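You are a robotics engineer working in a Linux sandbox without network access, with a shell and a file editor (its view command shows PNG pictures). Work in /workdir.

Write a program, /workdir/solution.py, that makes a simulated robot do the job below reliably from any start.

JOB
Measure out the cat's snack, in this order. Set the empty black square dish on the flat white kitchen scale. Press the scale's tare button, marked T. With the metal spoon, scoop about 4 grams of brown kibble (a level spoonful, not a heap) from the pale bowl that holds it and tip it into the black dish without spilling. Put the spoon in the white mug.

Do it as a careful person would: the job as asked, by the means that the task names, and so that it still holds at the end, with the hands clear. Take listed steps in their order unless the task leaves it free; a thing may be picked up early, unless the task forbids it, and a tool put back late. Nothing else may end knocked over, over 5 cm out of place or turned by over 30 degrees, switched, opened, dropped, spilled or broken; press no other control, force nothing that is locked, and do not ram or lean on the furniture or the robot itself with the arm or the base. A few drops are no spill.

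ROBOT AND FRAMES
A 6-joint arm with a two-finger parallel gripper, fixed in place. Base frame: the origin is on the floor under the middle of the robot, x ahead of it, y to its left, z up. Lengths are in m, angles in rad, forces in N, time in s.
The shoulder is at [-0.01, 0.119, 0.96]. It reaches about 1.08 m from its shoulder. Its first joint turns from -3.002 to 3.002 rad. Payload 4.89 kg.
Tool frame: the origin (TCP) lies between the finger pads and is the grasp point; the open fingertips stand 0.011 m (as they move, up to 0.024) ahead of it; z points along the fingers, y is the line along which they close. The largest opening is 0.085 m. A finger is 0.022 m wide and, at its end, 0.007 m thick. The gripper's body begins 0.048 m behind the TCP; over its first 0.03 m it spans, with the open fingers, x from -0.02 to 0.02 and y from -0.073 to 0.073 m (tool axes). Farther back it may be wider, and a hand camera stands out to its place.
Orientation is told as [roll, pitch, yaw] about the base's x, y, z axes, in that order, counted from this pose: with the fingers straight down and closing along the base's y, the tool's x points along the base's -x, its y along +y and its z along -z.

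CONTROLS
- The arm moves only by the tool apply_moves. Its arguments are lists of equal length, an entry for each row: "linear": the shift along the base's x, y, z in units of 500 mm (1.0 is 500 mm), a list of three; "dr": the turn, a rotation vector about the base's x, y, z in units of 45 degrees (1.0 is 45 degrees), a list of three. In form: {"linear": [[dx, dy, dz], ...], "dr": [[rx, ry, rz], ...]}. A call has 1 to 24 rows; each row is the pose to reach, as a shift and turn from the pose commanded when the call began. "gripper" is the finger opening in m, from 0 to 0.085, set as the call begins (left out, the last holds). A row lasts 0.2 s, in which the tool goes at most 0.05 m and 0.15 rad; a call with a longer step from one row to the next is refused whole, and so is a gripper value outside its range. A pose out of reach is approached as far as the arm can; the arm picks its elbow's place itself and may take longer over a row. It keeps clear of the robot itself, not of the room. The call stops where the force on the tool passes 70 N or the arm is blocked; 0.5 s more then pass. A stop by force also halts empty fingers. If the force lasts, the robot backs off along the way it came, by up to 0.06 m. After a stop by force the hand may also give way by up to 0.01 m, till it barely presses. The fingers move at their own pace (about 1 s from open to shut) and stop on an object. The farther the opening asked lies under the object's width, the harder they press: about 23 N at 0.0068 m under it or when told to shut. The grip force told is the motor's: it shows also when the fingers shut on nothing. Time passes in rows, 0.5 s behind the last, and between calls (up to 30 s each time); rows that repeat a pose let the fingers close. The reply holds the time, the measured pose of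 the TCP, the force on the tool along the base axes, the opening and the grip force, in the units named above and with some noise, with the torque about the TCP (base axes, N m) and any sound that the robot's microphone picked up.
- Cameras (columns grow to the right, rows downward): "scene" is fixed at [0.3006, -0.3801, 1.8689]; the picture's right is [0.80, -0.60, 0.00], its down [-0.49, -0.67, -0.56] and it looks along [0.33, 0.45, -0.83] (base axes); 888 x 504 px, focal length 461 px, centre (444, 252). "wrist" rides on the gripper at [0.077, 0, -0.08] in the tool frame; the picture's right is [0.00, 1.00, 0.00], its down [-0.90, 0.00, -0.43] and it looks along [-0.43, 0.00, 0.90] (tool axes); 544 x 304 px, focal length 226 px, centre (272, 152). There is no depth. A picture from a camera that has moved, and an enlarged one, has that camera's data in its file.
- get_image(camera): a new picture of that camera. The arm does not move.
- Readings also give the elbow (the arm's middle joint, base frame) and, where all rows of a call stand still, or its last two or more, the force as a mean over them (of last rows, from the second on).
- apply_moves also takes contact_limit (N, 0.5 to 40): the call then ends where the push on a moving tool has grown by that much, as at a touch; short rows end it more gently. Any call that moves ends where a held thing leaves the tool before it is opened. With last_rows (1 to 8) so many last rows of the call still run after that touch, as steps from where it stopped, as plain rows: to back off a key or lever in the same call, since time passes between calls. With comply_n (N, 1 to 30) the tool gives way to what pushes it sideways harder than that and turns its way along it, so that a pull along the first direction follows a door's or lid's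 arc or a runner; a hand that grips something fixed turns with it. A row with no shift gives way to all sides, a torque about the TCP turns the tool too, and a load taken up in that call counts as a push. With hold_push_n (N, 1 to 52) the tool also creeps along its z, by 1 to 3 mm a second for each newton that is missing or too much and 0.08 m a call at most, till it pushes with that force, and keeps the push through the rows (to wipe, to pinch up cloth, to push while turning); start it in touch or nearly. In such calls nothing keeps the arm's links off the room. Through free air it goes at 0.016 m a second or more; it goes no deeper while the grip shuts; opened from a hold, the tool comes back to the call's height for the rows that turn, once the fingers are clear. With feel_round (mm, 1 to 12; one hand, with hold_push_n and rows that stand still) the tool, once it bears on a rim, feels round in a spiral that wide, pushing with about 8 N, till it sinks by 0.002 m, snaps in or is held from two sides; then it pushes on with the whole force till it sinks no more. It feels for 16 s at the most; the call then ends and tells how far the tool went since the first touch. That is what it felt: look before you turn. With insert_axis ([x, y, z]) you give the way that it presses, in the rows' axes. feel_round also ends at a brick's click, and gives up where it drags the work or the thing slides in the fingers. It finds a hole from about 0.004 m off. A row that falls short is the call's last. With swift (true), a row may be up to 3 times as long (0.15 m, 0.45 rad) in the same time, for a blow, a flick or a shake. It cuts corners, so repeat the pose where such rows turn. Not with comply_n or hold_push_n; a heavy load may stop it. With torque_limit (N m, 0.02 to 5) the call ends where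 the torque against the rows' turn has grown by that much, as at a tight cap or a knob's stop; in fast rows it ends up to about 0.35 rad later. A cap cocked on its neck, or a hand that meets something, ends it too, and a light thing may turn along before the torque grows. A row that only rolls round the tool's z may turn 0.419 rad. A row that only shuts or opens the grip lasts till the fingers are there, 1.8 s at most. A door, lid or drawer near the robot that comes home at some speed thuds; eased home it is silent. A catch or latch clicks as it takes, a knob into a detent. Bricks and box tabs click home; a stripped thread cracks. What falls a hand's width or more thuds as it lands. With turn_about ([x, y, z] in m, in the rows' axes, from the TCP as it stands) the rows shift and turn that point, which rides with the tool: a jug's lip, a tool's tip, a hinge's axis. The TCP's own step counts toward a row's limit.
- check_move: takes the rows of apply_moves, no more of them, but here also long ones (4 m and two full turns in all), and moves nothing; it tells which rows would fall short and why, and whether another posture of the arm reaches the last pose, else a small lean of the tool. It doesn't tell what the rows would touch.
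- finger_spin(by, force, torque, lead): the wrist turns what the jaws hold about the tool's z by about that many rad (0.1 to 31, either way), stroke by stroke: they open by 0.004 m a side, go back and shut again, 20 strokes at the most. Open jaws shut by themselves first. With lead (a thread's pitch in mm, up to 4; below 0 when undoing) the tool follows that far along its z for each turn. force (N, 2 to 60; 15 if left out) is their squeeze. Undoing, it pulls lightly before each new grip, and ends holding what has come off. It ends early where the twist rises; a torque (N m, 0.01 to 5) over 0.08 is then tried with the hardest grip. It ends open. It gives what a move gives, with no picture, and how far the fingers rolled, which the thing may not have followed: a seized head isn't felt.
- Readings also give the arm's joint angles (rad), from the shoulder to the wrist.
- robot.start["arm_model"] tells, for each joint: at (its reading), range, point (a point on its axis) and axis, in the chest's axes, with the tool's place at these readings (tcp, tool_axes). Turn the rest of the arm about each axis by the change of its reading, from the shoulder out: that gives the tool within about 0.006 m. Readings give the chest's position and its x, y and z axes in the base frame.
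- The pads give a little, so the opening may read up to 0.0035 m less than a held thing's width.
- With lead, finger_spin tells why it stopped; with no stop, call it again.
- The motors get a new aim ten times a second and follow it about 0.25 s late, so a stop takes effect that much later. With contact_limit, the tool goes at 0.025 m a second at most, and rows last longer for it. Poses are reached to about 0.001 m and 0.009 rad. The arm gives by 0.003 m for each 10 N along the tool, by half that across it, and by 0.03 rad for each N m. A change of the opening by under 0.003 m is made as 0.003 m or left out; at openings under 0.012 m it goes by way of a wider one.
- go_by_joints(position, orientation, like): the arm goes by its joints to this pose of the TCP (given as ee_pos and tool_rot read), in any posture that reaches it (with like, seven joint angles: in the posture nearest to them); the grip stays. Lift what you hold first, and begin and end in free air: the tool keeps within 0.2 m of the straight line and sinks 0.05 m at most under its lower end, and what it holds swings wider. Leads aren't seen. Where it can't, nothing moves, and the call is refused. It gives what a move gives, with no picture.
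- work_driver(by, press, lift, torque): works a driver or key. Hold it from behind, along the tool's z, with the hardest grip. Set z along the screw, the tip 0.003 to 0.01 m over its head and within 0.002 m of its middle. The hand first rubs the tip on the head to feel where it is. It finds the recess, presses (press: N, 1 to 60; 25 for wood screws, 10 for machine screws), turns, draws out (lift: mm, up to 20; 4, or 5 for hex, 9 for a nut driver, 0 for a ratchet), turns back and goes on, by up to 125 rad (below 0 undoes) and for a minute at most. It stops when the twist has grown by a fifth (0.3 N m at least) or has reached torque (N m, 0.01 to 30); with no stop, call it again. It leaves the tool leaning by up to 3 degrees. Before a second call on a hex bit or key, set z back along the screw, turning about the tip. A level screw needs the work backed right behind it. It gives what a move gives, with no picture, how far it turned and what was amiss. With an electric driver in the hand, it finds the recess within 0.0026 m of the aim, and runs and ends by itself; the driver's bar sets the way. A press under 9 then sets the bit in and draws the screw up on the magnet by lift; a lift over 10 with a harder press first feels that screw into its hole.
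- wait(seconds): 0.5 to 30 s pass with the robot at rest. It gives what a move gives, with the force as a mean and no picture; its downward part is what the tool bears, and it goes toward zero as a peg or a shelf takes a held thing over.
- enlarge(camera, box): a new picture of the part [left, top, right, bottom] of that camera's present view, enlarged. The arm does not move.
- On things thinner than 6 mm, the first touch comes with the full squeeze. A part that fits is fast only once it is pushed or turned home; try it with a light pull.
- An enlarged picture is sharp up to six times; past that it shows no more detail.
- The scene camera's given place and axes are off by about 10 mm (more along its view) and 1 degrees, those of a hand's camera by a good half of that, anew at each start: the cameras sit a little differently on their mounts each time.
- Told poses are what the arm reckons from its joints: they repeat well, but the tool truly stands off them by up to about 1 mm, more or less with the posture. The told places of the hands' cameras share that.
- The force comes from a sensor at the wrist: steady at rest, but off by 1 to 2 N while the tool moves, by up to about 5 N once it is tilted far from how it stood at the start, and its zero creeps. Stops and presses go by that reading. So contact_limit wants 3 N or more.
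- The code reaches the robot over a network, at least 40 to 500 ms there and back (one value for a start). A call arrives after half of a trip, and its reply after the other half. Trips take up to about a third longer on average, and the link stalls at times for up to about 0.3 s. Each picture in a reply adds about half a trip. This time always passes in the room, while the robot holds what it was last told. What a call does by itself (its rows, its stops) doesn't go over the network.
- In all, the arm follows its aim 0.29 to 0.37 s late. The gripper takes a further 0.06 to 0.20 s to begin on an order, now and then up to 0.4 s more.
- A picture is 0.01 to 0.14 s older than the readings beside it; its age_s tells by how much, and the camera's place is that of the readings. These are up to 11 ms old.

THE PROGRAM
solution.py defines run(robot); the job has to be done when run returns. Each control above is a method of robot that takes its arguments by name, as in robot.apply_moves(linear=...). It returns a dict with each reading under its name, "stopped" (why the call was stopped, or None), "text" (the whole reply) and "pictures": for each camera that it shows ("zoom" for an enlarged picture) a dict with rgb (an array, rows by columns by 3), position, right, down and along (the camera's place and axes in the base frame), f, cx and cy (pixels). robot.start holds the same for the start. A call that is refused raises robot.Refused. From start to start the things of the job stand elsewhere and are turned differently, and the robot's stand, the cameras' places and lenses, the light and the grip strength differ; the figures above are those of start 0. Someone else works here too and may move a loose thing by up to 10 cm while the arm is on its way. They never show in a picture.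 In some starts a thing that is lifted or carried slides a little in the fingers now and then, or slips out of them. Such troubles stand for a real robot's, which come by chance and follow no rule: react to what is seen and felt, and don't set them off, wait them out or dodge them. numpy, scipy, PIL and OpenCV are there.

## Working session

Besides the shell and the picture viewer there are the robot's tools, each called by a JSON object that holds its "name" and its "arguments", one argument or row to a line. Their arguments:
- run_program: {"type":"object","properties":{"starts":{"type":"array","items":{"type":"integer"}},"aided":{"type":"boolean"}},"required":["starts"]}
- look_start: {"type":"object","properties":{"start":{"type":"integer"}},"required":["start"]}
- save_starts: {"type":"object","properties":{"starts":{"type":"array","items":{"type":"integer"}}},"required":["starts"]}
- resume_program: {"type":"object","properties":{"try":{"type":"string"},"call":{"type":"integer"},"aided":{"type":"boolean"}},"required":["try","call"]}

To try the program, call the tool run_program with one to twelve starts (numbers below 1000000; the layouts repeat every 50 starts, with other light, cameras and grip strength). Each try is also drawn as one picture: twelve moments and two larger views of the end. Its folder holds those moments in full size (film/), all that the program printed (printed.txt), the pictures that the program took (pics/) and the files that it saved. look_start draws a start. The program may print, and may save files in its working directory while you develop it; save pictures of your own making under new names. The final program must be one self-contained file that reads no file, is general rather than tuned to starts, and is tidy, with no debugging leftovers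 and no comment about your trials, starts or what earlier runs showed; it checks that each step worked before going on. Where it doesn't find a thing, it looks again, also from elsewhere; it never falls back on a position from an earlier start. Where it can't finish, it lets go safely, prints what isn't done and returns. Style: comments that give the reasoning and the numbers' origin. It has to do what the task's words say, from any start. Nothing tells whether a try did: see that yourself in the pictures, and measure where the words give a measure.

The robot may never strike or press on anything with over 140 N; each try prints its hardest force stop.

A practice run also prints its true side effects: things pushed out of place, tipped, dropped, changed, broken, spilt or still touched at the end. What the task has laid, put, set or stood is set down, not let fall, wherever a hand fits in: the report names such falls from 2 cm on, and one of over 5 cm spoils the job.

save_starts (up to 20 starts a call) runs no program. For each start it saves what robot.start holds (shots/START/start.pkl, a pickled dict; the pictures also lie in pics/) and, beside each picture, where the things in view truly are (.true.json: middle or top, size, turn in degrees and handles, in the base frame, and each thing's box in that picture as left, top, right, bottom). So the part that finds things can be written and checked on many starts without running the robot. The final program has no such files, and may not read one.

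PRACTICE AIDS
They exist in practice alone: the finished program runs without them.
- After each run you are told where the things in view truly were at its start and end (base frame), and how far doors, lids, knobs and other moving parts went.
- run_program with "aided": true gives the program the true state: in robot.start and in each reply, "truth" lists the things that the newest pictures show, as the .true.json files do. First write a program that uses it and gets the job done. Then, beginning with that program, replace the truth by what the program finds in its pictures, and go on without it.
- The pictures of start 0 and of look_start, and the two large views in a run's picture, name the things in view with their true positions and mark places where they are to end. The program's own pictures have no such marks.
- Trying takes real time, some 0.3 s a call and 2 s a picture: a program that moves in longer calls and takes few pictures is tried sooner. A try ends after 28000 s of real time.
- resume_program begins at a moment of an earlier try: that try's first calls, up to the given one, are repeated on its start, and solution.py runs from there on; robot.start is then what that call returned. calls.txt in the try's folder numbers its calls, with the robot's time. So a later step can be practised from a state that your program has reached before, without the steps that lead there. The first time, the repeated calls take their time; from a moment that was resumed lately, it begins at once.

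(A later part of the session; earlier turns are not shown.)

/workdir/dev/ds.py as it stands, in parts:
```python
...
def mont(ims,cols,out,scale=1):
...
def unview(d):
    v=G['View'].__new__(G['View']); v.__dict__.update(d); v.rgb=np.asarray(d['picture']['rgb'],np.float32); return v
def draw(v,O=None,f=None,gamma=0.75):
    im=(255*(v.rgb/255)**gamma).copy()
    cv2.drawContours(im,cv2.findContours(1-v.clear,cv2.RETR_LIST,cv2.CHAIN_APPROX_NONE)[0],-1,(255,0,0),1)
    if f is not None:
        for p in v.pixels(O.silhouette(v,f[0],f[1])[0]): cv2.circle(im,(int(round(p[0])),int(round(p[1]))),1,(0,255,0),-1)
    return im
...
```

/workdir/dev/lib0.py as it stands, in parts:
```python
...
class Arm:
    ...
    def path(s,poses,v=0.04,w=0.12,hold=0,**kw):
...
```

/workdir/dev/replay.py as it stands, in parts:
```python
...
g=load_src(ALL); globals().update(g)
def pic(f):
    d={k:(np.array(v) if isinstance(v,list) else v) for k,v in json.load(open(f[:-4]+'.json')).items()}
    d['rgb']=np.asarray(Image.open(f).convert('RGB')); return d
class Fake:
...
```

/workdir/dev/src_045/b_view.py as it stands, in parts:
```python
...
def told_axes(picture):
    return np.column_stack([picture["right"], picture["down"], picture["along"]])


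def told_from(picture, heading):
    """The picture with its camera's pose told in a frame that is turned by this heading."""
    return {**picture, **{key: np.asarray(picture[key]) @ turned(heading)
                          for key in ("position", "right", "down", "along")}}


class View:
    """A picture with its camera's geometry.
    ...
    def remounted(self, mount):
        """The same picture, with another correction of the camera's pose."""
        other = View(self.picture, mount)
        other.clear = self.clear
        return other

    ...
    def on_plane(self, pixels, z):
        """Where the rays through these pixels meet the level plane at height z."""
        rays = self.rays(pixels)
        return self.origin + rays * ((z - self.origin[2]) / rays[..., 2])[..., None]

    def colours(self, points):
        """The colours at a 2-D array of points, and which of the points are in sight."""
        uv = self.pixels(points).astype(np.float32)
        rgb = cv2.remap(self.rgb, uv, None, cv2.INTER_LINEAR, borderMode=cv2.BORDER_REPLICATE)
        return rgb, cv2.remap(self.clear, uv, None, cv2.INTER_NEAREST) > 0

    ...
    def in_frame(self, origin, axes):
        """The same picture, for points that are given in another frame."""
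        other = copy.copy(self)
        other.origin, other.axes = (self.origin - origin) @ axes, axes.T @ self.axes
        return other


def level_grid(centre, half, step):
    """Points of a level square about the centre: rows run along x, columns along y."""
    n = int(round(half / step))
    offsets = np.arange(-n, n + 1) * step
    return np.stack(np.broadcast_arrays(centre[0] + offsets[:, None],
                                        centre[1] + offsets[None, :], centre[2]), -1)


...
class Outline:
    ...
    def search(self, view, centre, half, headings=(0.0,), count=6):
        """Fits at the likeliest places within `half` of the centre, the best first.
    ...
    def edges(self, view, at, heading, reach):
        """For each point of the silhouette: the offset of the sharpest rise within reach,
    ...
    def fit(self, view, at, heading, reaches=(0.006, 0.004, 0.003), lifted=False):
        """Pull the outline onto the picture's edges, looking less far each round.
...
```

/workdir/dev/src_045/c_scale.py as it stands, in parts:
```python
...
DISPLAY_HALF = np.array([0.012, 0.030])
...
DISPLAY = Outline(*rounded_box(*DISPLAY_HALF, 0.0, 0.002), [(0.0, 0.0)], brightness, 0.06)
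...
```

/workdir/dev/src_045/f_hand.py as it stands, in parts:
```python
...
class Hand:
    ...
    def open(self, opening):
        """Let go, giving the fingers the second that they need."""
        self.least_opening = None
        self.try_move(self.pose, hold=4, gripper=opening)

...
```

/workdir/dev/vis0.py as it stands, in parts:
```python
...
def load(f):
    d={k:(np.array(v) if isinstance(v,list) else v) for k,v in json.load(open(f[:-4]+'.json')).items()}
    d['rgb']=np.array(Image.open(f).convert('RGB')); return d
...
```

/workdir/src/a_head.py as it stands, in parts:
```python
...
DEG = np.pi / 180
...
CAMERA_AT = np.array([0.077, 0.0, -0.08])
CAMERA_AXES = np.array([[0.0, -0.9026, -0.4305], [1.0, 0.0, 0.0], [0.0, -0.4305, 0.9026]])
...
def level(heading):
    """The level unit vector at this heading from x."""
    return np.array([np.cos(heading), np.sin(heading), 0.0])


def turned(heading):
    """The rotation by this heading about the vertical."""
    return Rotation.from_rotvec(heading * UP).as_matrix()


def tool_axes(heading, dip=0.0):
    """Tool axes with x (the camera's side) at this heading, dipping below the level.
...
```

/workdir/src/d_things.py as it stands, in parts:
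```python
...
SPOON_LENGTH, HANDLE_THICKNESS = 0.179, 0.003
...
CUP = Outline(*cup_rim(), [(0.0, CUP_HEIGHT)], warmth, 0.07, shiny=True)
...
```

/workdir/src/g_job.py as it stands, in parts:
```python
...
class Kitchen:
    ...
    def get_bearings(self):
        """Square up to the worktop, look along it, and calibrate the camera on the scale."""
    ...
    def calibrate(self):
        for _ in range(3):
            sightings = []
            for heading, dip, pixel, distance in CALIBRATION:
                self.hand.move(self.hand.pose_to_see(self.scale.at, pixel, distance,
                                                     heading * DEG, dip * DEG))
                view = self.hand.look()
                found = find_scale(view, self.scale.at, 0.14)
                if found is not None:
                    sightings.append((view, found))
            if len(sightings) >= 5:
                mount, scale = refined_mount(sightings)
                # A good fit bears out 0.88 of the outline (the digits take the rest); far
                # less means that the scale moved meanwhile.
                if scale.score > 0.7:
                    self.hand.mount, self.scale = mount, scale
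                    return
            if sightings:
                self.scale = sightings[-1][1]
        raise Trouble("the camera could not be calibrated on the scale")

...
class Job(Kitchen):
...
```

```bash
cd /workdir && ls runs/048_start1480/pics | head -40; head -40 runs/048_start1480/calls.txt; cat runs/048_start1480/pics/$(ls runs/048_start1480/pics | grep json | sed -n 8p); cat dev/replay.py | head -60
```

```text
000_scene.json
000_scene.png
000_wrist.json
000_wrist.png
002_wrist.json
002_wrist.png
005_wrist.json
005_wrist.png
007_wrist.json
007_wrist.png
008_zoom.json
008_zoom.png
011_wrist.json
011_wrist.png
013_wrist.json
013_wrist.png
016_wrist.json
016_wrist.png
018_wrist.json
018_wrist.png
021_wrist.json
021_wrist.png
023_wrist.json
023_wrist.png
026_wrist.json
026_wrist.png
029_wrist.json
029_wrist.png
031_wrist.json
031_wrist.png
034_wrist.json
034_wrist.png
041_wrist.json
041_wrist.png
048_wrist.json
048_wrist.png
050_wrist.json
050_wrist.png
054_wrist.json
054_wrist.png
1 3.9 s apply_moves
2 4.2 s get_image
3 6.9 s apply_moves
4 7.3 s get_image
5 10.4 s apply_moves
6 10.7 s get_image
7 11.2 s enlarge
8 13.3 s apply_moves
9 13.7 s get_image
10 15.6 s apply_moves
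11 16.0 s get_image
12 19.4 s apply_moves
13 19.7 s get_image
14 22.4 s apply_moves
15 22.7 s get_image
16 26.3 s apply_moves
17 26.6 s get_image
18 30.0 s apply_moves
19 30.3 s get_image
20 32.8 s apply_moves
21 33.2 s get_image
22 39.9 s apply_moves
23 40.2 s get_image
24 43.3 s apply_moves
25 43.6 s get_image
26 48.6 s apply_moves
27 48.9 s get_image
28 52.1 s apply_moves
29 54.8 s apply_moves
30 56.6 s apply_moves
31 60.7 s apply_moves
32 61.1 s get_image
33 65.6 s apply_moves
34 67.6 s apply_moves
35 69.4 s apply_moves
36 74.0 s apply_moves
37 74.3 s get_image
38 76.9 s apply_moves
39 77.3 s get_image
40 81.3 s apply_moves
{"position": [0.466, -0.4605, 1.1315], "right": [-0.0107, 1.0, 0.0], "down": [0.902, 0.0096, 0.4316], "along": [0.4316, 0.0046, -0.9021], "f": 226.5, "cx": 272.0, "cy": 152.0, "age_s": 0.035}"""Replay a plain try's saved pictures through the source, with an ideal arm."""
import sys,glob,json,re; sys.path.insert(0,'dev')
from ds import *
from PIL import Image
g=load_src(ALL); globals().update(g)
def pic(f):
    d={k:(np.array(v) if isinstance(v,list) else v) for k,v in json.load(open(f[:-4]+'.json')).items()}
    d['rgb']=np.asarray(Image.open(f).convert('RGB')); return d
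class Fake:
    class Refused(Exception): pass
    def __init__(s,run):
        s.files=sorted(glob.glob(run+'/pics/*.png'))[2:]
        w=pic(run+'/pics/000_wrist.png'); s.axes=told_axes(w)@CAMERA_AXES.T; s.at=w['position']-s.axes@CAMERA_AT
        s.op=0.085; s.h=np.pi; s.n=0
        s.start=dict(s.reply(),pictures=dict(wrist=w,scene=pic(run+'/pics/000_scene.png')))
    def reply(s,stopped=None):
        side=np.cross(UP,s.axes[:,1]); s.h+=wrapped(np.arctan2(side[1],side[0])-s.h)
        return {'ee_pos':s.at.copy(),'tool_rot':Rotation.from_matrix(s.axes@tool_axes(np.pi).T).as_euler('xyz'),'opening':s.op,'joint angles':[0.2,0,0,0,0,0,np.pi+0.2-s.h],'stopped':stopped}
    def apply_moves(s,linear,dr,gripper=None,**k):
        s.n+=1
        s.at=s.at+0.5*np.array(linear[-1]); s.axes=Rotation.from_rotvec(np.array(dr[-1])*45*DEG).as_matrix()@s.axes
        if gripper is not None: s.op=max(gripper,0.003)
        print(s.n,'move',s.at.round(3),round(s.h/DEG),gripper,k); return s.reply()
    def get_image(s,camera):
        s.n+=1; f=s.files.pop(0); p=pic(f); print(s.n,f[-13:],(p['position']-told_axes(p)@CAMERA_AXES.T@CAMERA_AT).round(3)); return dict(pictures={camera:p})
    def enlarge(s,camera,box): return s.get_image('zoom')
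if __name__=='__main__':
    r=Fake(sys.argv[1]); job=Job(r); job.get_bearings()
    print('facing',job.hand.facing/DEG,job.scale,job.hand.mount,job.last_seen)
    job.place_dish()
```

```bash
cd /workdir && cat > dev/t54.py <<'E'
import sys; sys.path.insert(0,'dev')
from replay import *
import builtins
S=[]
r0=g['refined_mount']
def rm(s):
    S.append(s); return r0(s)
g['refined_mount']=rm
def analyse(run,show=False):
    S.clear()
    p=builtins.print; builtins.print=lambda *a,**k:None
    r=Fake(run); job=Job(r)
    try: job.get_bearings()
    finally: builtins.print=p
    s=S[-1]
    mount,scale=r0(s)
    views=[v.remounted(mount) for v,_ in s]
    marks=[]
    for view in views:
        f=DISPLAY.fit(view,scale.at,scale.heading)
        points,normals,offsets,sharp,seen=DISPLAY.edges(view,f.at,f.heading,0.0018)
        use=sharp&seen
        marks.append((view.picture,view.pixels(points+normals*offsets[:,None])[use],use))
    def misfits(x,ff,k1):
        out=[]
        for picture,pixels,use in marks:
            pp=dict(picture,f=picture['f']*(1+ff*x[12]))
            v=View(pp,x[:6])
            d=(pixels-v.centre)/v.f; pix=v.centre+v.f*d*(1+k1*x[13]*(d**2).sum(1,keepdims=True))
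            local=(v.on_plane(pix,x[8])-x[6:9])@turned(x[9]); n=DISPLAY.normals[use]
            out.append((local*n).sum(1)-np.abs(n[:,:2])@x[10:12])
        return out
    for ff,k1 in ((0,0),(1,0),(0,1),(1,1)):
        x=least_squares(lambda x:np.concatenate(misfits(x,ff,k1)+[0.05*x[:6],x[10:12]-DISPLAY_HALF,1e-4*x[12:]]),np.r_[mount,scale.at,scale.heading,DISPLAY_HALF,0,0],x_scale=0.001,loss='soft_l1',f_scale=0.0004).x
        print(run[5:],len(s),(1e3*x[:3]).round(1),(x[3:6]/DEG).round(2),'z %.4f'%x[8],'half',(1e3*x[10:12]).round(2),'f %.3f k %.3f'%tuple(x[12:]),'rms %.3f'%(1e3*np.sqrt(np.mean(np.concatenate(misfits(x,ff,k1))**2))))
    if show:
        ims=[]
        for v in views:
            im=draw(v,DISPLAY,(scale.at,scale.heading)); ims.append(im)
        mont(ims,3,'a')
for i,run in enumerate(sys.argv[1:]): analyse(run,i==0)
E
python dev/t54.py runs/048_start1480 runs/047_start1480 runs/047_start1102 runs/043_start118 runs/048_start16
```

```text
048_start1480 7 [  2.1   1.5 -20. ] [ 0.27  0.44 -0.61] z 0.9287 half [11.78 29.8 ] f 0.000 k 0.000 rms 0.724
048_start1480 7 [  2.    1.7 -21.3] [ 0.32  0.47 -0.6 ] z 0.9287 half [11.79 29.81] f 0.007 k 0.000 rms 0.724
048_start1480 7 [  2.1   1.4 -20. ] [ 0.24  0.43 -0.62] z 0.9287 half [11.78 29.81] f 0.000 k 0.001 rms 0.724
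048_start1480 7 [  2.    1.6 -21.4] [ 0.28  0.47 -0.61] z 0.9287 half [11.79 29.81] f 0.007 k 0.001 rms 0.724
047_start1480 7 [  2.1   1.7 -20. ] [ 0.29  0.45 -0.59] z 0.9288 half [11.78 29.78] f 0.000 k 0.000 rms 0.723
047_start1480 7 [  1.9   1.9 -21.4] [ 0.34  0.49 -0.59] z 0.9288 half [11.78 29.79] f 0.007 k 0.000 rms 0.724
047_start1480 7 [  2.1   1.7 -20. ] [ 0.29  0.45 -0.59] z 0.9288 half [11.78 29.78] f 0.000 k 0.000 rms 0.723
047_start1480 7 [  1.9   1.8 -21.4] [ 0.32  0.49 -0.59] z 0.9288 half [11.78 29.79] f 0.007 k 0.001 rms 0.724
047_start1102 7 [ -1.7   1.9 -12.5] [-0.22 -0.23  0.52] z 0.9285 half [11.91 29.96] f 0.000 k 0.000 rms 0.784
047_start1102 7 [ -1.6   1.7 -11.1] [-0.28 -0.26  0.51] z 0.9285 half [11.9  29.95] f -0.007 k 0.000 rms 0.784
047_start1102 7 [ -1.7   1.7 -12.4] [-0.29 -0.24  0.51] z 0.9285 half [11.91 29.97] f 0.000 k 0.002 rms 0.784
047_start1102 7 [ -1.6   1.6 -11.3] [-0.33 -0.26  0.51] z 0.9285 half [11.9  29.96] f -0.006 k 0.002 rms 0.783
043_start118 7 [-1.2  2.5 16.7] [ 0.34 -0.17  0.05] z 0.9285 half [11.84 29.85] f 0.000 k 0.000 rms 0.690
043_start118 7 [-1.1  2.3 17.6] [ 0.29 -0.19  0.04] z 0.9286 half [11.83 29.85] f -0.005 k 0.000 rms 0.689
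043_start118 7 [-1.1  2.3 16.7] [ 0.29 -0.17  0.04] z 0.9285 half [11.84 29.86] f 0.000 k 0.001 rms 0.689
043_start118 7 [-1.1  2.2 17.5] [ 0.27 -0.19  0.04] z 0.9286 half [11.83 29.85] f -0.005 k 0.001 rms 0.689
048_start16 7 [ 3.2  1.3 -6.3] [0.04 0.06 0.51] z 0.9285 half [11.84 29.88] f 0.000 k 0.000 rms 0.729
048_start16 7 [ 3.4  1.  -4.3] [-0.04  0.01  0.5 ] z 0.9285 half [11.83 29.87] f -0.011 k 0.000 rms 0.727
048_start16 7 [ 3.2  1.1 -6.2] [-0.01  0.06  0.5 ] z 0.9285 half [11.84 29.89] f 0.000 k 0.002 rms 0.728
048_start16 7 [ 3.4  0.9 -4.3] [-0.06  0.01  0.49] z 0.9285 half [11.83 29.88] f -0.010 k 0.001 rms 0.727
```

View /workdir/view/a.png

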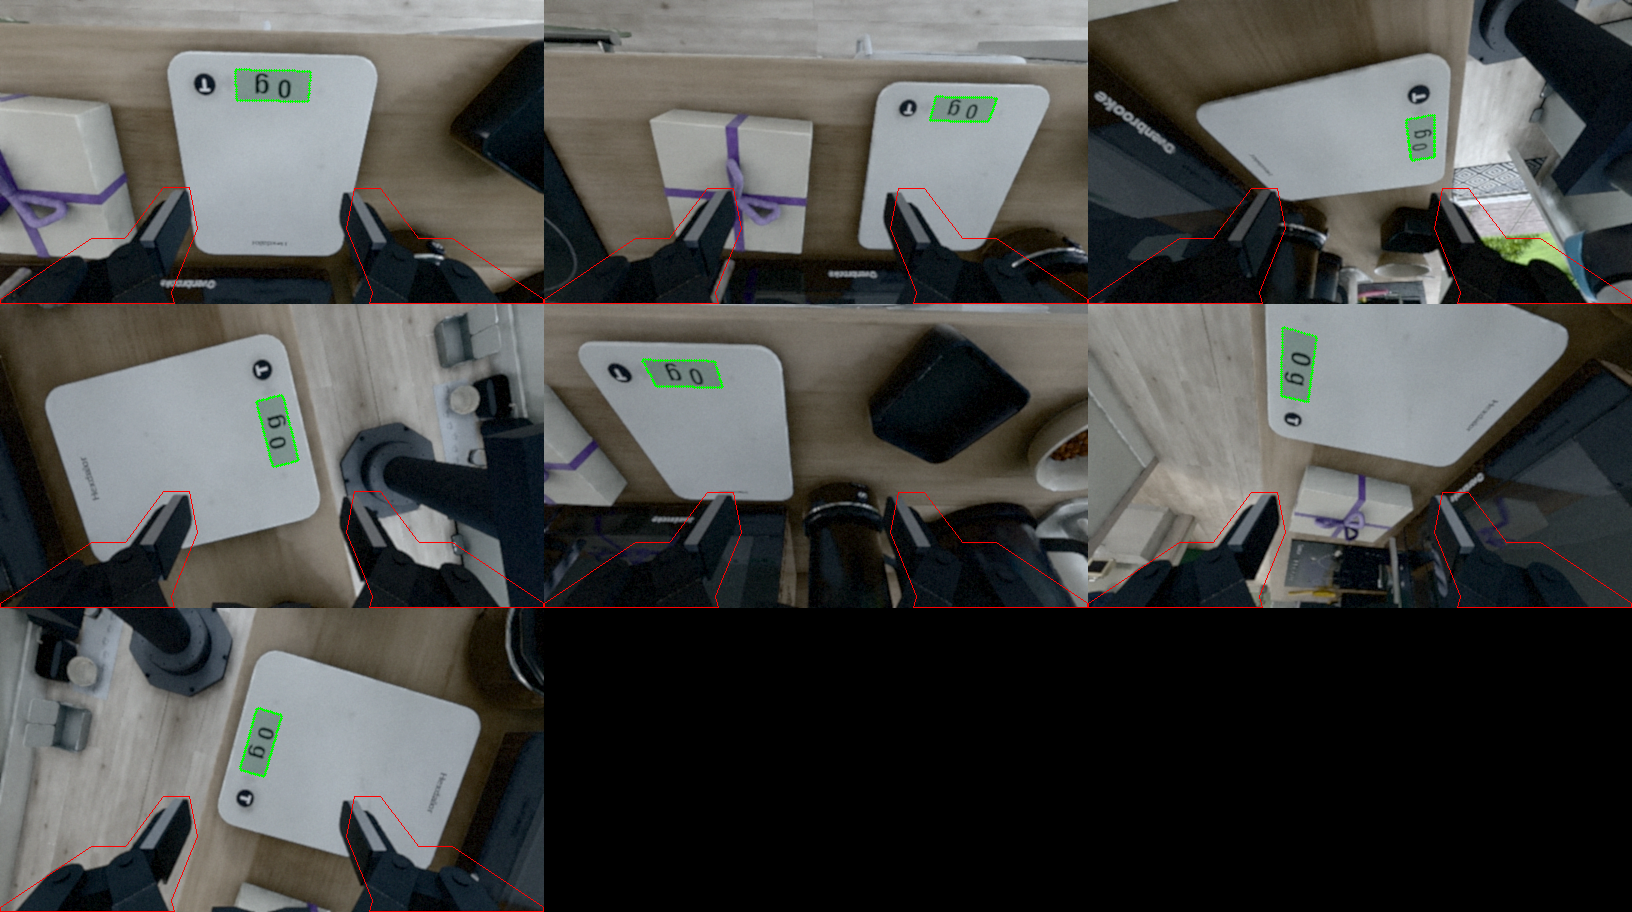

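```bash
cd /workdir && cat > dev/t55.py <<'E'
import sys; sys.path.insert(0,'dev')
from replay import *
import re
def go(run):
    t=open(run+'/trace.txt').read()
    mount=np.array(re.search(r'\[([^\]]*)\] facing',t).group(1).split(),float)
    L=[e for e in pickle.load(open(run+'/log.pkl','rb')) if e['tag']=='seat']
    files=sorted(glob.glob(run+'/pics/*.png'),key=lambda f:int(f.split('/')[-1].split('_')[0]))
    n=0
    for e in L:
        v=unview(e['view']); p=v.picture
        # matching file
        for i,f in enumerate(files):
            if 'zoom' in f:
                j=json.load(open(f[:-4]+'.json'))
                if abs(j['f']-p['f'])<0.1 and abs(j['cx']-p['cx'])<0.1 and abs(j['position'][2]-p['position'][2])<2e-4 and np.array_equal(pic(f)['rgb'],p['rgb']): break
        else: continue
        a=pic(files[i-1]); z=pic(files[i])
        fz=CUP.fit(v,(0,0,0.002),0.0,(0.005,0.003,0.002),lifted=True)
        s='%s zoom f %.1f cx %.1f cy %.1f shape %s fit %s %.2f'%(f[-12:],z['f'],z['cx'],z['cy'],z['rgb'].shape,(1e3*fz.at).round(1),fz.score)
        if 'wrist' in files[i-1] and np.linalg.norm(a['position']-z['position'])<5e-4:
            w=copy.copy(v); w.f=a['f']; w.centre=np.array([a['cx'],a['cy']])-0.5; w.rgb=a['rgb'].astype(np.float32); w.clear=np.ones(w.rgb.shape[:2],np.uint8)
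            fw=CUP.fit(w,(0,0,0.002),0.0,(0.005,0.003,0.002),lifted=True)
            s+=' | plain %s %.2f'%((1e3*fw.at).round(1),fw.score)
        print(s); n+=1
        if n>8: break
for r in sys.argv[1:]: print(r); go(r)
E
python dev/t55.py runs/048_start1480 runs/047_start1102 runs/043_start118
```

```text
runs/048_start1480
078_zoom.png zoom f 495.3 cx 285.1 cy 225.3 shape (304, 544, 3) fit [3.1 0.4 6.2] 1.00
114_zoom.png zoom f 495.3 cx 285.1 cy 225.3 shape (304, 544, 3) fit [3.  0.3 8.6] 1.00
125_zoom.png zoom f 510.0 cx 284.4 cy 222.9 shape (304, 544, 3) fit [1.4 0.4 7.1] 0.93
130_zoom.png zoom f 510.0 cx 284.4 cy 222.9 shape (304, 544, 3) fit [1.2 0.2 7.1] 0.95 | plain [0.9 0.1 7.6] 0.98
160_zoom.png zoom f 495.3 cx 285.1 cy 225.3 shape (304, 544, 3) fit [ 2.2 -0.1  6.6] 1.00
171_zoom.png zoom f 510.0 cx 284.4 cy 222.9 shape (304, 544, 3) fit [ 1.9 -0.1  6.6] 0.95
176_zoom.png zoom f 510.0 cx 284.4 cy 222.9 shape (304, 544, 3) fit [ 0.  -0.   4.5] 0.98 | plain [-0.  -0.   5.5] 0.98
187_zoom.png zoom f 510.0 cx 284.4 cy 211.7 shape (304, 544, 3) fit [ 0.1 -0.   4.3] 0.98 | plain [-0.1  0.   5.4] 1.00
198_zoom.png zoom f 507.0 cx 284.3 cy 211.3 shape (304, 544, 3) fit [ 0.  -0.   4.5] 1.00 | plain [ 0.1 -0.   5.3] 1.00
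runs/047_start1102
076_zoom.png zoom f 461.4 cx 264.9 cy 232.5 shape (304, 544, 3) fit [-0.   0.   1.2] 1.00
089_zoom.png zoom f 478.1 cx 265.7 cy 228.0 shape (304, 544, 3) fit [-0.   0.   1.1] 0.98
093_zoom.png zoom f 481.3 cx 265.6 cy 238.1 shape (304, 544, 3) fit [ 0.  -0.   1.1] 0.98 | plain [-0.2 -0.   1.5] 0.93
106_zoom.png zoom f 481.3 cx 265.6 cy 238.1 shape (304, 544, 3) fit [ 0. -0.  1.] 0.97 | plain [-0.   0.1  1.4] 0.98
113_zoom.png zoom f 478.1 cx 265.7 cy 228.0 shape (304, 544, 3) fit [0.  0.  1.2] 1.00
117_zoom.png zoom f 478.1 cx 266.7 cy 230.1 shape (304, 544, 3) fit [-0.  -0.   1.1] 0.95 | plain [-0.1  0.   1.4] 1.00
133_zoom.png zoom f 478.1 cx 266.7 cy 230.1 shape (304, 544, 3) fit [0.  0.  1.1] 0.93 | plain [-0.1  0.   1.4] 0.98
140_zoom.png zoom f 475.7 cx 266.7 cy 319.3 shape (304, 544, 3) fit [ 0.  -0.   1.4] 0.94
145_zoom.png zoom f 477.5 cx 265.7 cy 320.5 shape (304, 544, 3) fit [ 0.  -0.   1.6] 0.97 | plain [-0.2 -0.   1.9] 1.00
runs/043_start118
080_zoom.png zoom f 333.0 cx 266.1 cy 223.5 shape (304, 544, 3) fit [-0.  -0.   0.6] 1.00
092_zoom.png zoom f 366.2 cx 267.1 cy 226.4 shape (304, 544, 3) fit [ 0.  -0.   0.4] 0.95
097_zoom.png zoom f 367.8 cx 266.3 cy 235.6 shape (304, 544, 3) fit [-0.1 -0.  -0.2] 0.98 | plain [-0.3 -0.1 -0.1] 1.00
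114_zoom.png zoom f 364.5 cx 267.2 cy 235.7 shape (304, 544, 3) fit [0.  0.  0.4] 0.98 | plain [-0.2 -0.   0.5] 0.98
121_zoom.png zoom f 366.7 cx 267.1 cy 246.1 shape (304, 544, 3) fit [-0.   0.   0.1] 0.68
126_zoom.png zoom f 366.7 cx 267.1 cy 246.1 shape (304, 544, 3) fit [-0.  -0.   0.3] 0.83 | plain [-0.1 -0.   0.3] 0.83
128_zoom.png zoom f 367.8 cx 266.3 cy 246.8 shape (304, 544, 3) fit [-0.   0.   0.3] 0.83
```

{"name": "save_starts", "arguments": {
  "starts": [1480,130,83]
}}

```text
shots/1480: start.pkl, pics/000_scene.true.json, pics/000_wrist.true.json
shots/130: start.pkl, pics/000_scene.true.json, pics/000_wrist.true.json
shots/83: start.pkl, pics/000_scene.true.json, pics/000_wrist.true.json
```

```bash
cd /workdir && for s in 1480 130 83; do python - <<E
import json
d=json.load(open('shots/$s/pics/000_scene.true.json'))
d=d if isinstance(d,list) else d.get('things',d)
for t in d:
    if any(k in t['name'] for k in ('spoon','bowl','dish','mug','scale')): print($s,t)
E
done; cat runs/048_start1480/pics/000_wrist.json; echo; cat shots/130/pics/000_wrist.json; echo; cat shots/83/pics/000_wrist.json
```

```text
1480 {'name': 'feeder dish', 'centre': [0.536, -0.079, 0.932], 'size': [0.1, 0.102, 0.044], 'yaw': -29.0, 'tilt': 0, 'foot_top_z': [0.91, 0.954], 'box': [441, 203, 502, 258]}
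1480 {'name': 'kitchen scale pan', 'top': [0.618, -0.31, 0.928], 'size': [0.146, 0.14], 'yaw': -90.0}
1480 {'name': 'kitchen scale tare button', 'centre': [0.514, -0.365, 0.929], 'handles': [[0.514, -0.365, 0.931]], 'moves': 'slides', 'axis': [0.0, 0.0, -1.0], 'now': -0.0, 'shut_open': [0.0, 0.002]}
1480 {'name': 'dessert spoon', 'centre': [0.567, 0.366, 0.914], 'size': [0.034, 0.179, 0.008], 'yaw': -128.0, 'tilt': 0, 'foot_top_z': [0.91, 0.918], 'box': [388, 381, 467, 452]}
1480 {'name': 'cat bowl', 'centre': [0.578, 0.111, 0.932], 'size': [0.132, 0.129, 0.043], 'yaw': -104.0, 'tilt': 0, 'foot_top_z': [0.91, 0.953], 'box': [406, 263, 475, 321]}
1480 {'name': 'mug', 'centre': [0.766, 0.274, 0.96], 'size': [0.117, 0.078, 0.092], 'yaw': -120.0, 'tilt': 0, 'foot_top_z': [0.914, 1.006], 'handles': [[0.74, 0.229, 0.966]], 'box': [287, 314, 346, 382]}
130 {'name': 'feeder dish', 'centre': [0.536, -0.079, 0.932], 'size': [0.1, 0.102, 0.044], 'yaw': -29.0, 'tilt': 0, 'foot_top_z': [0.91, 0.954], 'box': [464, 230, 526, 283]}
130 {'name': 'kitchen scale pan', 'top': [0.618, -0.31, 0.928], 'size': [0.146, 0.14], 'yaw': -90.0}
130 {'name': 'kitchen scale tare button', 'centre': [0.514, -0.365, 0.929], 'handles': [[0.514, -0.365, 0.931]], 'moves': 'slides', 'axis': [0.0, 0.0, -1.0], 'now': -0.0, 'shut_open': [0.0, 0.002], 'box': [560, 194, 568, 199]}
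130 {'name': 'dessert spoon', 'centre': [0.567, 0.366, 0.914], 'size': [0.034, 0.179, 0.008], 'yaw': -128.0, 'tilt': 0, 'foot_top_z': [0.91, 0.918], 'box': [327, 357, 362, 440]}
130 {'name': 'cat bowl', 'centre': [0.578, 0.111, 0.932], 'size': [0.132, 0.129, 0.043], 'yaw': -104.0, 'tilt': 0, 'foot_top_z': [0.91, 0.953], 'box': [391, 271, 460, 326]}
130 {'name': 'mug', 'centre': [0.766, 0.274, 0.96], 'size': [0.117, 0.078, 0.092], 'yaw': -120.0, 'tilt': 0, 'foot_top_z': [0.914, 1.006], 'handles': [[0.74, 0.229, 0.966]], 'box': [257, 272, 322, 336]}
83 {'name': 'feeder dish', 'centre': [0.519, 0.327, 0.932], 'size': [0.1, 0.102, 0.044], 'yaw': -106.0, 'tilt': 0, 'foot_top_z': [0.91, 0.954], 'box': [456, 193, 511, 241]}
83 {'name': 'kitchen scale pan', 'top': [0.691, 0.253, 0.928], 'size': [0.146, 0.14], 'yaw': -45.0}
83 {'name': 'dessert spoon', 'centre': [0.221, 0.672, 0.914], 'size': [0.034, 0.179, 0.008], 'yaw': -151.0, 'tilt': 0, 'foot_top_z': [0.91, 0.918], 'box': [386, 359, 448, 452]}
83 {'name': 'cat bowl', 'centre': [0.393, 0.426, 0.932], 'size': [0.132, 0.129, 0.043], 'yaw': 134.0, 'tilt': 0, 'foot_top_z': [0.91, 0.953], 'box': [446, 241, 513, 296]}
83 {'name': 'mug', 'centre': [0.383, 0.771, 0.96], 'size': [0.117, 0.078, 0.092], 'yaw': -75.0, 'tilt': 0, 'foot_top_z': [0.914, 1.006], 'handles': [[0.396, 0.721, 0.966]], 'box': [279, 316, 345, 385]}
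{"position": [0.2766, -0.1658, 1.3741], "right": [-0.0003, 1.0, -0.0007], "down": [0.9029, 0.0005, 0.4298], "along": [0.4298, -0.0004, -0.9029], "f": 226.5, "cx": 272.0, "cy": 152.0, "age_s": 0.025}
{"position": [0.3106, 0.0081, 1.3818], "right": [-0.0008, 1.0, 0.001], "down": [0.9031, 0.0003, 0.4294], "along": [0.4294, 0.0013, -0.9031], "f": 226.5, "cx": 272.0, "cy": 152.0, "age_s": 0.117}
{"position": [0.1312, 0.4267, 1.3385], "right": [-0.0014, 1.0, -0.0008], "down": [0.903, 0.0016, 0.4297], "along": [0.4297, -0.0001, -0.903], "f": 226.5, "cx": 272.0, "cy": 152.0, "age_s": 0.11}
```

```bash
cd /workdir && cat > dev/t56.py <<'E'
import sys; sys.path.insert(0,'dev')
from replay import *
import builtins,re
S=[]
r0=g['refined_mount']
def rm(s):
    S.append(s); return r0(s)
g['refined_mount']=rm
def analyse(run):
    S.clear()
    p=builtins.print; builtins.print=lambda *a,**k:None
    r=Fake(run); job=Job(r)
    try: job.get_bearings()
    finally: builtins.print=p
    s=S[-1]
    mount,scale=r0(s)
    views=[v.remounted(mount) for v,_ in s]
    marks=[]
    for view in views:
        f=DISPLAY.fit(view,scale.at,scale.heading)
        points,normals,offsets,sharp,seen=DISPLAY.edges(view,f.at,f.heading,0.0018)
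        use=sharp&seen&(np.abs(offsets)<0.001)
        marks.append((view.picture,view.pixels(points+normals*offsets[:,None])[use],use))
    def misfits(x,ff):
        out=[]
        for picture,pixels,use in marks:
            v=View(dict(picture,f=picture['f']*(1+ff)),x[:6])
            local=(v.on_plane(pixels,x[8])-x[6:9])@turned(x[9]); n=DISPLAY.normals[use]
            out.append((local*n).sum(1)-np.abs(n[:,:2])@x[10:12])
        return out
    for ff in (-0.08,-0.06,-0.04,-0.02,0,0.02,0.04):
        x=least_squares(lambda x:np.concatenate(misfits(x,ff)+[0.05*x[:6],x[10:12]-DISPLAY_HALF]),np.r_[mount,scale.at,scale.heading,DISPLAY_HALF],x_scale=0.001,loss='soft_l1',f_scale=0.0004).x
        print(run[5:],ff,(1e3*x[:3]).round(1),(x[3:6]/DEG).round(2),'z %.4f'%x[8],'half',(1e3*x[10:12]).round(2),'rms %.3f'%(1e3*np.sqrt(np.mean(np.concatenate(misfits(x,ff))**2))))
for i,run in enumerate(sys.argv[1:]): analyse(run)
E
python dev/t56.py runs/048_start1480 runs/043_start118
```

```text
048_start1480 -0.08 [ 3.8 -0.5 -4.4] [-0.29 -0.07 -0.69] z 0.9289 half [11.79 29.76] rms 0.406
048_start1480 -0.06 [ 3.4 -0.  -8.3] [-0.17  0.06 -0.68] z 0.9289 half [11.81 29.77] rms 0.326
048_start1480 -0.04 [  3.    0.4 -12.3] [-0.04  0.19 -0.66] z 0.9289 half [11.83 29.78] rms 0.256
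048_start1480 -0.02 [  2.5   1.  -16.2] [ 0.11  0.31 -0.64] z 0.9288 half [11.85 29.79] rms 0.202
048_start1480 0 [  2.1   1.5 -20. ] [ 0.26  0.43 -0.61] z 0.9287 half [11.86 29.81] rms 0.173
048_start1480 0.02 [  1.7   2.1 -23.9] [ 0.42  0.55 -0.59] z 0.9286 half [11.88 29.82] rms 0.176
048_start1480 0.04 [  1.3   2.7 -27.7] [ 0.58  0.66 -0.56] z 0.9285 half [11.89 29.83] rms 0.206
043_start118 -0.08 [-0.1  0.2 30.3] [-0.39 -0.58 -0.02] z 0.9287 half [11.82 29.77] rms 0.321
043_start118 -0.06 [-0.4  0.7 26.9] [-0.22 -0.47 -0.01] z 0.9287 half [11.84 29.79] rms 0.247
043_start118 -0.04 [-0.6  1.3 23.4] [-0.04 -0.37  0.01] z 0.9287 half [11.86 29.81] rms 0.184
043_start118 -0.02 [-0.9  1.8 20. ] [ 0.14 -0.27  0.03] z 0.9286 half [11.88 29.84] rms 0.140
043_start118 0 [-1.1  2.4 16.6] [ 0.33 -0.17  0.05] z 0.9285 half [11.9  29.86] rms 0.130
043_start118 0.02 [-1.4  3.1 13.3] [ 0.53 -0.07  0.07] z 0.9285 half [11.92 29.88] rms 0.156
043_start118 0.04 [-1.7  3.8  9.9] [0.72 0.03 0.09] z 0.9284 half [11.94 29.89] rms 0.202
```

```bash
cd /workdir && cat > dev/t57.py <<'E'
import sys; sys.path.insert(0,'dev')
from replay import *
import re
def go(run):
    t=open(run+'/trace.txt').read()
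    mount=np.array(re.search(r'\[([^\]]*)\] facing',t).group(1).split(),float)
    facing=float(re.search(r'facing (\S+)',t).group(1))*DEG
    m=re.search(r'confirm spoon -> \((\S+) (\S+) (\S+) h(\S+)',t); at=np.array(m.groups()[:3],float); h=float(m.group(4))*DEG
    files=sorted(glob.glob(run+'/pics/*.png'),key=lambda f:int(f.split('/')[-1].split('_')[0]))
    n=0; ims=[]
    for f in files[14:]:
        if 'scene' in f: continue
        p=told_from(pic(f),facing); v=View(p,mount)
        tip=at+SPOON_LENGTH/2*level(h)
        if np.linalg.norm(v.origin-tip)>0.3: continue
        o=v.in_frame(tip,turned(h))
        fit=CUP.fit(o,(0,0,0.002),0.0,(0.005,0.003,0.002),lifted=True)
        if fit.score>0.8:
            print(f[-13:],'dist %.3f'%np.linalg.norm(v.origin-tip),(1e3*fit.at).round(1),round(fit.score,2))
            grid=level_grid(np.array([-0.035,0,0.008]),0.05,0.00025); im=255*(o.colours(grid)[0]/255)**0.7
            im=np.ascontiguousarray(im)
            for q in CUP.rings[0]: cv2.circle(im,(int(round((q[1]+0.05)/0.00025)),int(round((q[0]+0.085)/0.00025))),1,(0,255,0),-1)
            ims.append(im); n+=1
            if n>3: break
    return ims+[np.zeros((401,401,3))]*(4-len(ims))
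ims=[]
for r in sys.argv[1:]: print(r); ims+=go(r)
mont(ims,4,'a')
E
python dev/t57.py runs/048_start1480 runs/047_start1480 runs/041_start130
```

```text
runs/048_start1480
068_wrist.png dist 0.286 [-3.6 -1.1  7. ] 1.0
073_wrist.png dist 0.142 [-0.1 -0.  -0.6] 1.0
/078_zoom.png dist 0.117 [ 0.3 -0.5  0.2] 1.0
runs/047_start1480
068_wrist.png dist 0.285 [-2.8 -1.2  5.7] 1.0
073_wrist.png dist 0.143 [-0.2 -0.1 -1. ] 1.0
/078_zoom.png dist 0.117 [0.4 0.1 0.1] 1.0
runs/041_start130
068_wrist.png dist 0.263 [-2.2 -0.8  4.9] 1.0
073_wrist.png dist 0.123 [0.8 0.3 0.6] 1.0
/078_zoom.png dist 0.097 [ 0.7 -0.2  0.8] 0.95
```

View /workdir/view/a.png

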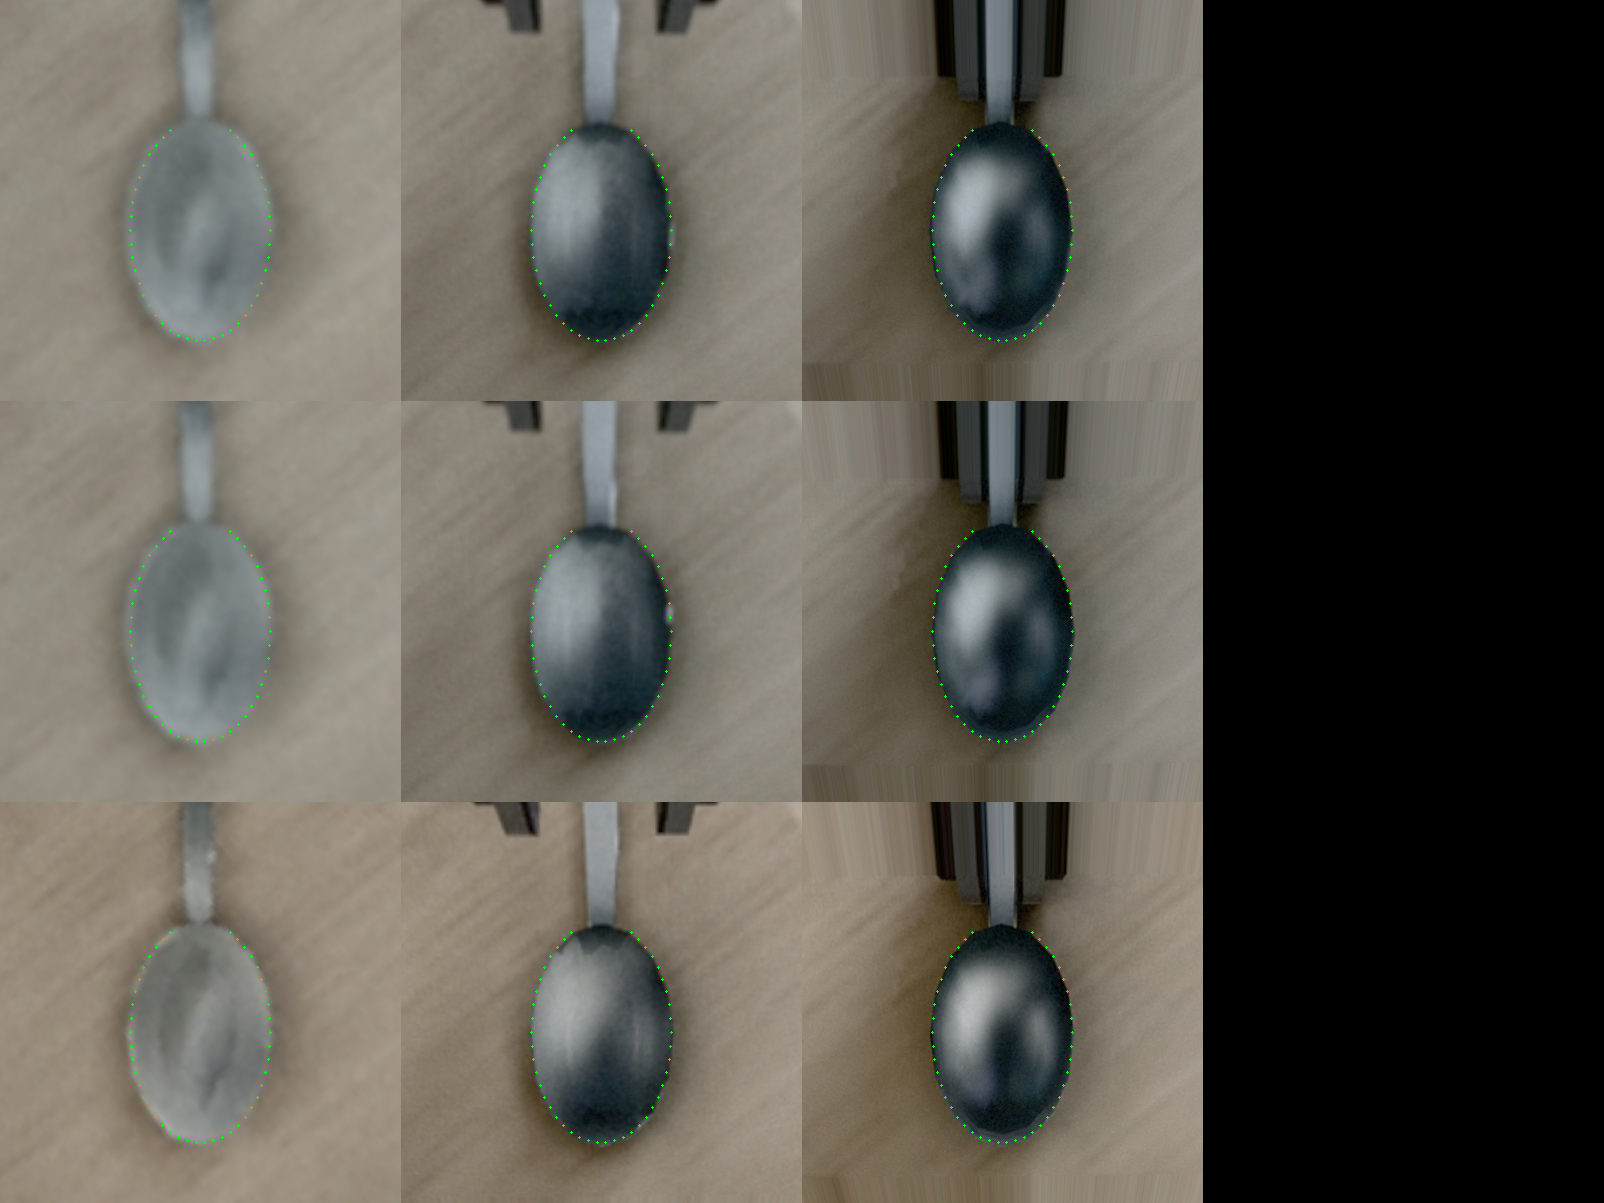

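```bash
cd /workdir && cat > dev/t58.py <<'E'
import sys; sys.path.insert(0,'dev')
from replay import *
import re
for run in sys.argv[1:]:
    t=open(run+'/trace.txt').read()
    mount=np.array(re.search(r'\[([^\]]*)\] facing',t).group(1).split(),float)
    facing=float(re.search(r'facing (\S+)',t).group(1))*DEG
    m=re.search(r'confirm spoon -> \((\S+) (\S+) (\S+) h(\S+)',t); at=np.array(m.groups()[:3],float); h=float(m.group(4))*DEG
    e=[e for e in pickle.load(open(run+'/log.pkl','rb')) if e['tag']=='seat'][0]
    v=unview(e['view'])
    o=View(v.picture,mount).in_frame(at+SPOON_LENGTH/2*level(h),turned(h))
    print(run,'log',v.origin.round(4),'room',o.origin.round(4)); print(v.axes.round(3)); print(o.axes.round(3))
    for name,w in (('log',v),('room',o)):
        for clear in (v.clear,np.ones_like(v.clear)):
            w=copy.copy(w); w.clear=clear
            f=CUP.fit(w,(0,0,0.0),0.0,(0.005,0.003,0.002),lifted=True)
            p,n,off,sharp,seen=CUP.edges(w,np.zeros(3),0.0,0.003)
            print(name,clear.all(),(1e3*f.at).round(1),f.score,seen.sum(),(1e3*off[::3]).round(1))
E
python dev/t58.py runs/048_start1480
```

```text
runs/048_start1480 log [ 0.0103 -0.0021  0.1227] room [ 0.0075 -0.003   0.1167]
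[[ 0.013 -0.904 -0.426]
 [-1.    -0.011 -0.007]
 [ 0.002  0.427 -0.904]]
[[ 0.011 -0.904 -0.428]
 [-1.    -0.009 -0.007]
 [ 0.002  0.428 -0.904]]
log False [3.1 0.4 6.1] 1.0 44 [0.1 0.6 0.1 0.2 1.  1.2 1.7 2.5 2.7 2.4 2.2 1.7 1.5 1.  0.7]
log True [3.1 0.4 6.1] 1.0 44 [0.1 0.6 0.1 0.2 1.  1.2 1.7 2.5 2.7 2.4 2.2 1.7 1.5 1.  0.7]
room False [ 0.1 -0.4  0.3] 1.0 43 [ 0.4  0.8  0.3  0.3  0.7  0.7  0.3  0.3 -0.1 -0.3 -0.2 -0.4 -0.3 -0.5
 -0.5]
room True [ 0.1 -0.4  0.2] 1.0 44 [ 0.4  0.8  0.3  0.3  0.7  0.7  0.3  0.3 -0.1 -0.3 -0.2 -0.4 -0.3 -0.5
 -0.5]
```

```bash
cd /workdir && cat > dev/t59.py <<'E'
import sys; sys.path.insert(0,'dev')
from replay import *
for f in sorted(glob.glob('shots/*/start.pkl'),key=lambda f:int(f.split('/')[1])):
    s=pickle.load(open(f,'rb')); p=s['pictures']['wrist']
    A=Rotation.from_euler('xyz',s['tool_rot']).as_matrix()@tool_axes(np.pi)
    off=(np.array(p['position'])-s['ee_pos'])@A
    rot=Rotation.from_matrix((A@CAMERA_AXES).T@told_axes(p)).as_rotvec()/DEG
    print(f.split('/')[1],(1e3*(off-CAMERA_AT)@CAMERA_AXES).round(1),rot.round(2),p['f'])
E
python dev/t59.py
```

```text
0 [0.1 0.4 0.4] [-0.03  0.   -0.07] 226.5
1 [-0.4  0.3  0.1] [-0.01 -0.06 -0.  ] 226.5
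2 [-0.3  0.  -0.2] [-0.01  0.03 -0.03] 226.5
3 [ 0.3  0.6 -0.1] [ 0.02  0.03 -0.09] 226.5
4 [0.3 0.4 0. ] [ 0.09  0.01 -0.1 ] 226.5
5 [-0.5 -0.4 -0.2] [-0.02  0.02  0.04] 226.5
6 [0.4 0.2 0.1] [ 0.04 -0.05 -0.02] 226.5
7 [-0.6 -0.1 -0.2] [-0.01 -0.02  0.02] 226.5
8 [ 0.1 -0.4 -0.2] [-0.1   0.2  -0.03] 226.5
9 [ 0.1 -0.1  0.2] [ 0.07 -0.09 -0.01] 226.5
10 [ 0.7  0.5 -0.1] [0.03 0.01 0.02] 226.5
11 [ 0.4 -0.1 -0.2] [0.05 0.01 0.02] 226.5
12 [-0.5  0.2 -0. ] [ 0.08 -0.02  0.1 ] 226.5
13 [0.2 0.6 0.2] [0.03 0.03 0.04] 226.5
14 [-0.5  0.1  0.2] [ 0.04  0.02 -0.02] 226.5
15 [-0.2  0.7  0.3] [ 0.01 -0.01  0.04] 226.5
16 [-0.4 -0.3 -0.2] [ 0.06 -0.06  0.04] 226.5
17 [0.  0.2 0.2] [ 0.13 -0.18  0.04] 226.5
18 [0.3 0.4 0.2] [0.07 0.04 0.06] 226.5
19 [-0.2  0.7  4.3] [0.06 0.06 0.06] 226.5
20 [0.5 0.1 0.3] [ 0.08  0.02 -0.1 ] 226.5
21 [-0.1  0.3  0.2] [-0.09 -0.02 -0.03] 226.5
22 [-0.2 -0.1 -0. ] [-0.01 -0.07  0.  ] 226.5
23 [ 0.1 -0.3 -0.4] [-0.06 -0.02 -0.04] 226.5
24 [ 0.2 -0.1 -0.2] [-0.05 -0.02  0.1 ] 226.5
25 [-0.4 -0.1 -0.3] [0.1  0.08 0.02] 226.5
26 [0.5 0.3 0.1] [ 0.04 -0.07  0.06] 226.5
27 [ 0.2 -1.2 -0.2] [-0.01 -0.08  0.11] 226.5
28 [ 0.3  0.1 -0.3] [ 0.04 -0.02 -0.1 ] 226.5
29 [ 0.8 -0.1 -0.4] [ 0.06 -0.05 -0.06] 226.5
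30 [-0.3  0.1 -0. ] [ 0.06 -0.03 -0.06] 226.5
31 [ 0.6  0.2 -0. ] [-0.01  0.    0.18] 226.5
32 [-0.6 -0.1 -0. ] [ 0.18  0.04 -0.06] 226.5
33 [ 0.1 -0.4 -0.2] [-0.05  0.    0.09] 226.5
34 [-0.4 -0.1 -0.2] [-0.07 -0.04 -0.02] 226.5
35 [0.4 0.1 0. ] [ 0.02 -0.05 -0.02] 226.5
36 [-0.5  0.4  0.2] [-0.08  0.06  0.03] 226.5
37 [-0.1  0.5  0. ] [-0.01  0.09  0.07] 226.5
38 [-0.1  0.   0.1] [-0.01 -0.11  0.03] 226.5
39 [-0.4 -0.1 -0. ] [ 0.01 -0.02  0.09] 226.5
83 [0.1 0.6 1.7] [ 0.05 -0.06  0.01] 226.5
130 [-0.6 -0.4 -0.2] [ 0.07  0.07 -0.02] 226.5
133 [ 0.3  0.6 -0.1] [0.14 0.08 0.05] 226.5
183 [-0.  -0.4 -0.4] [ 0.06 -0.1  -0.06] 226.5
233 [-0.3 -0.  -0.2] [ 0.03 -0.04 -0.05] 226.5
1480 [-0.6 -0.   6.3] [ 0.04 -0.03 -0.03] 226.5
```

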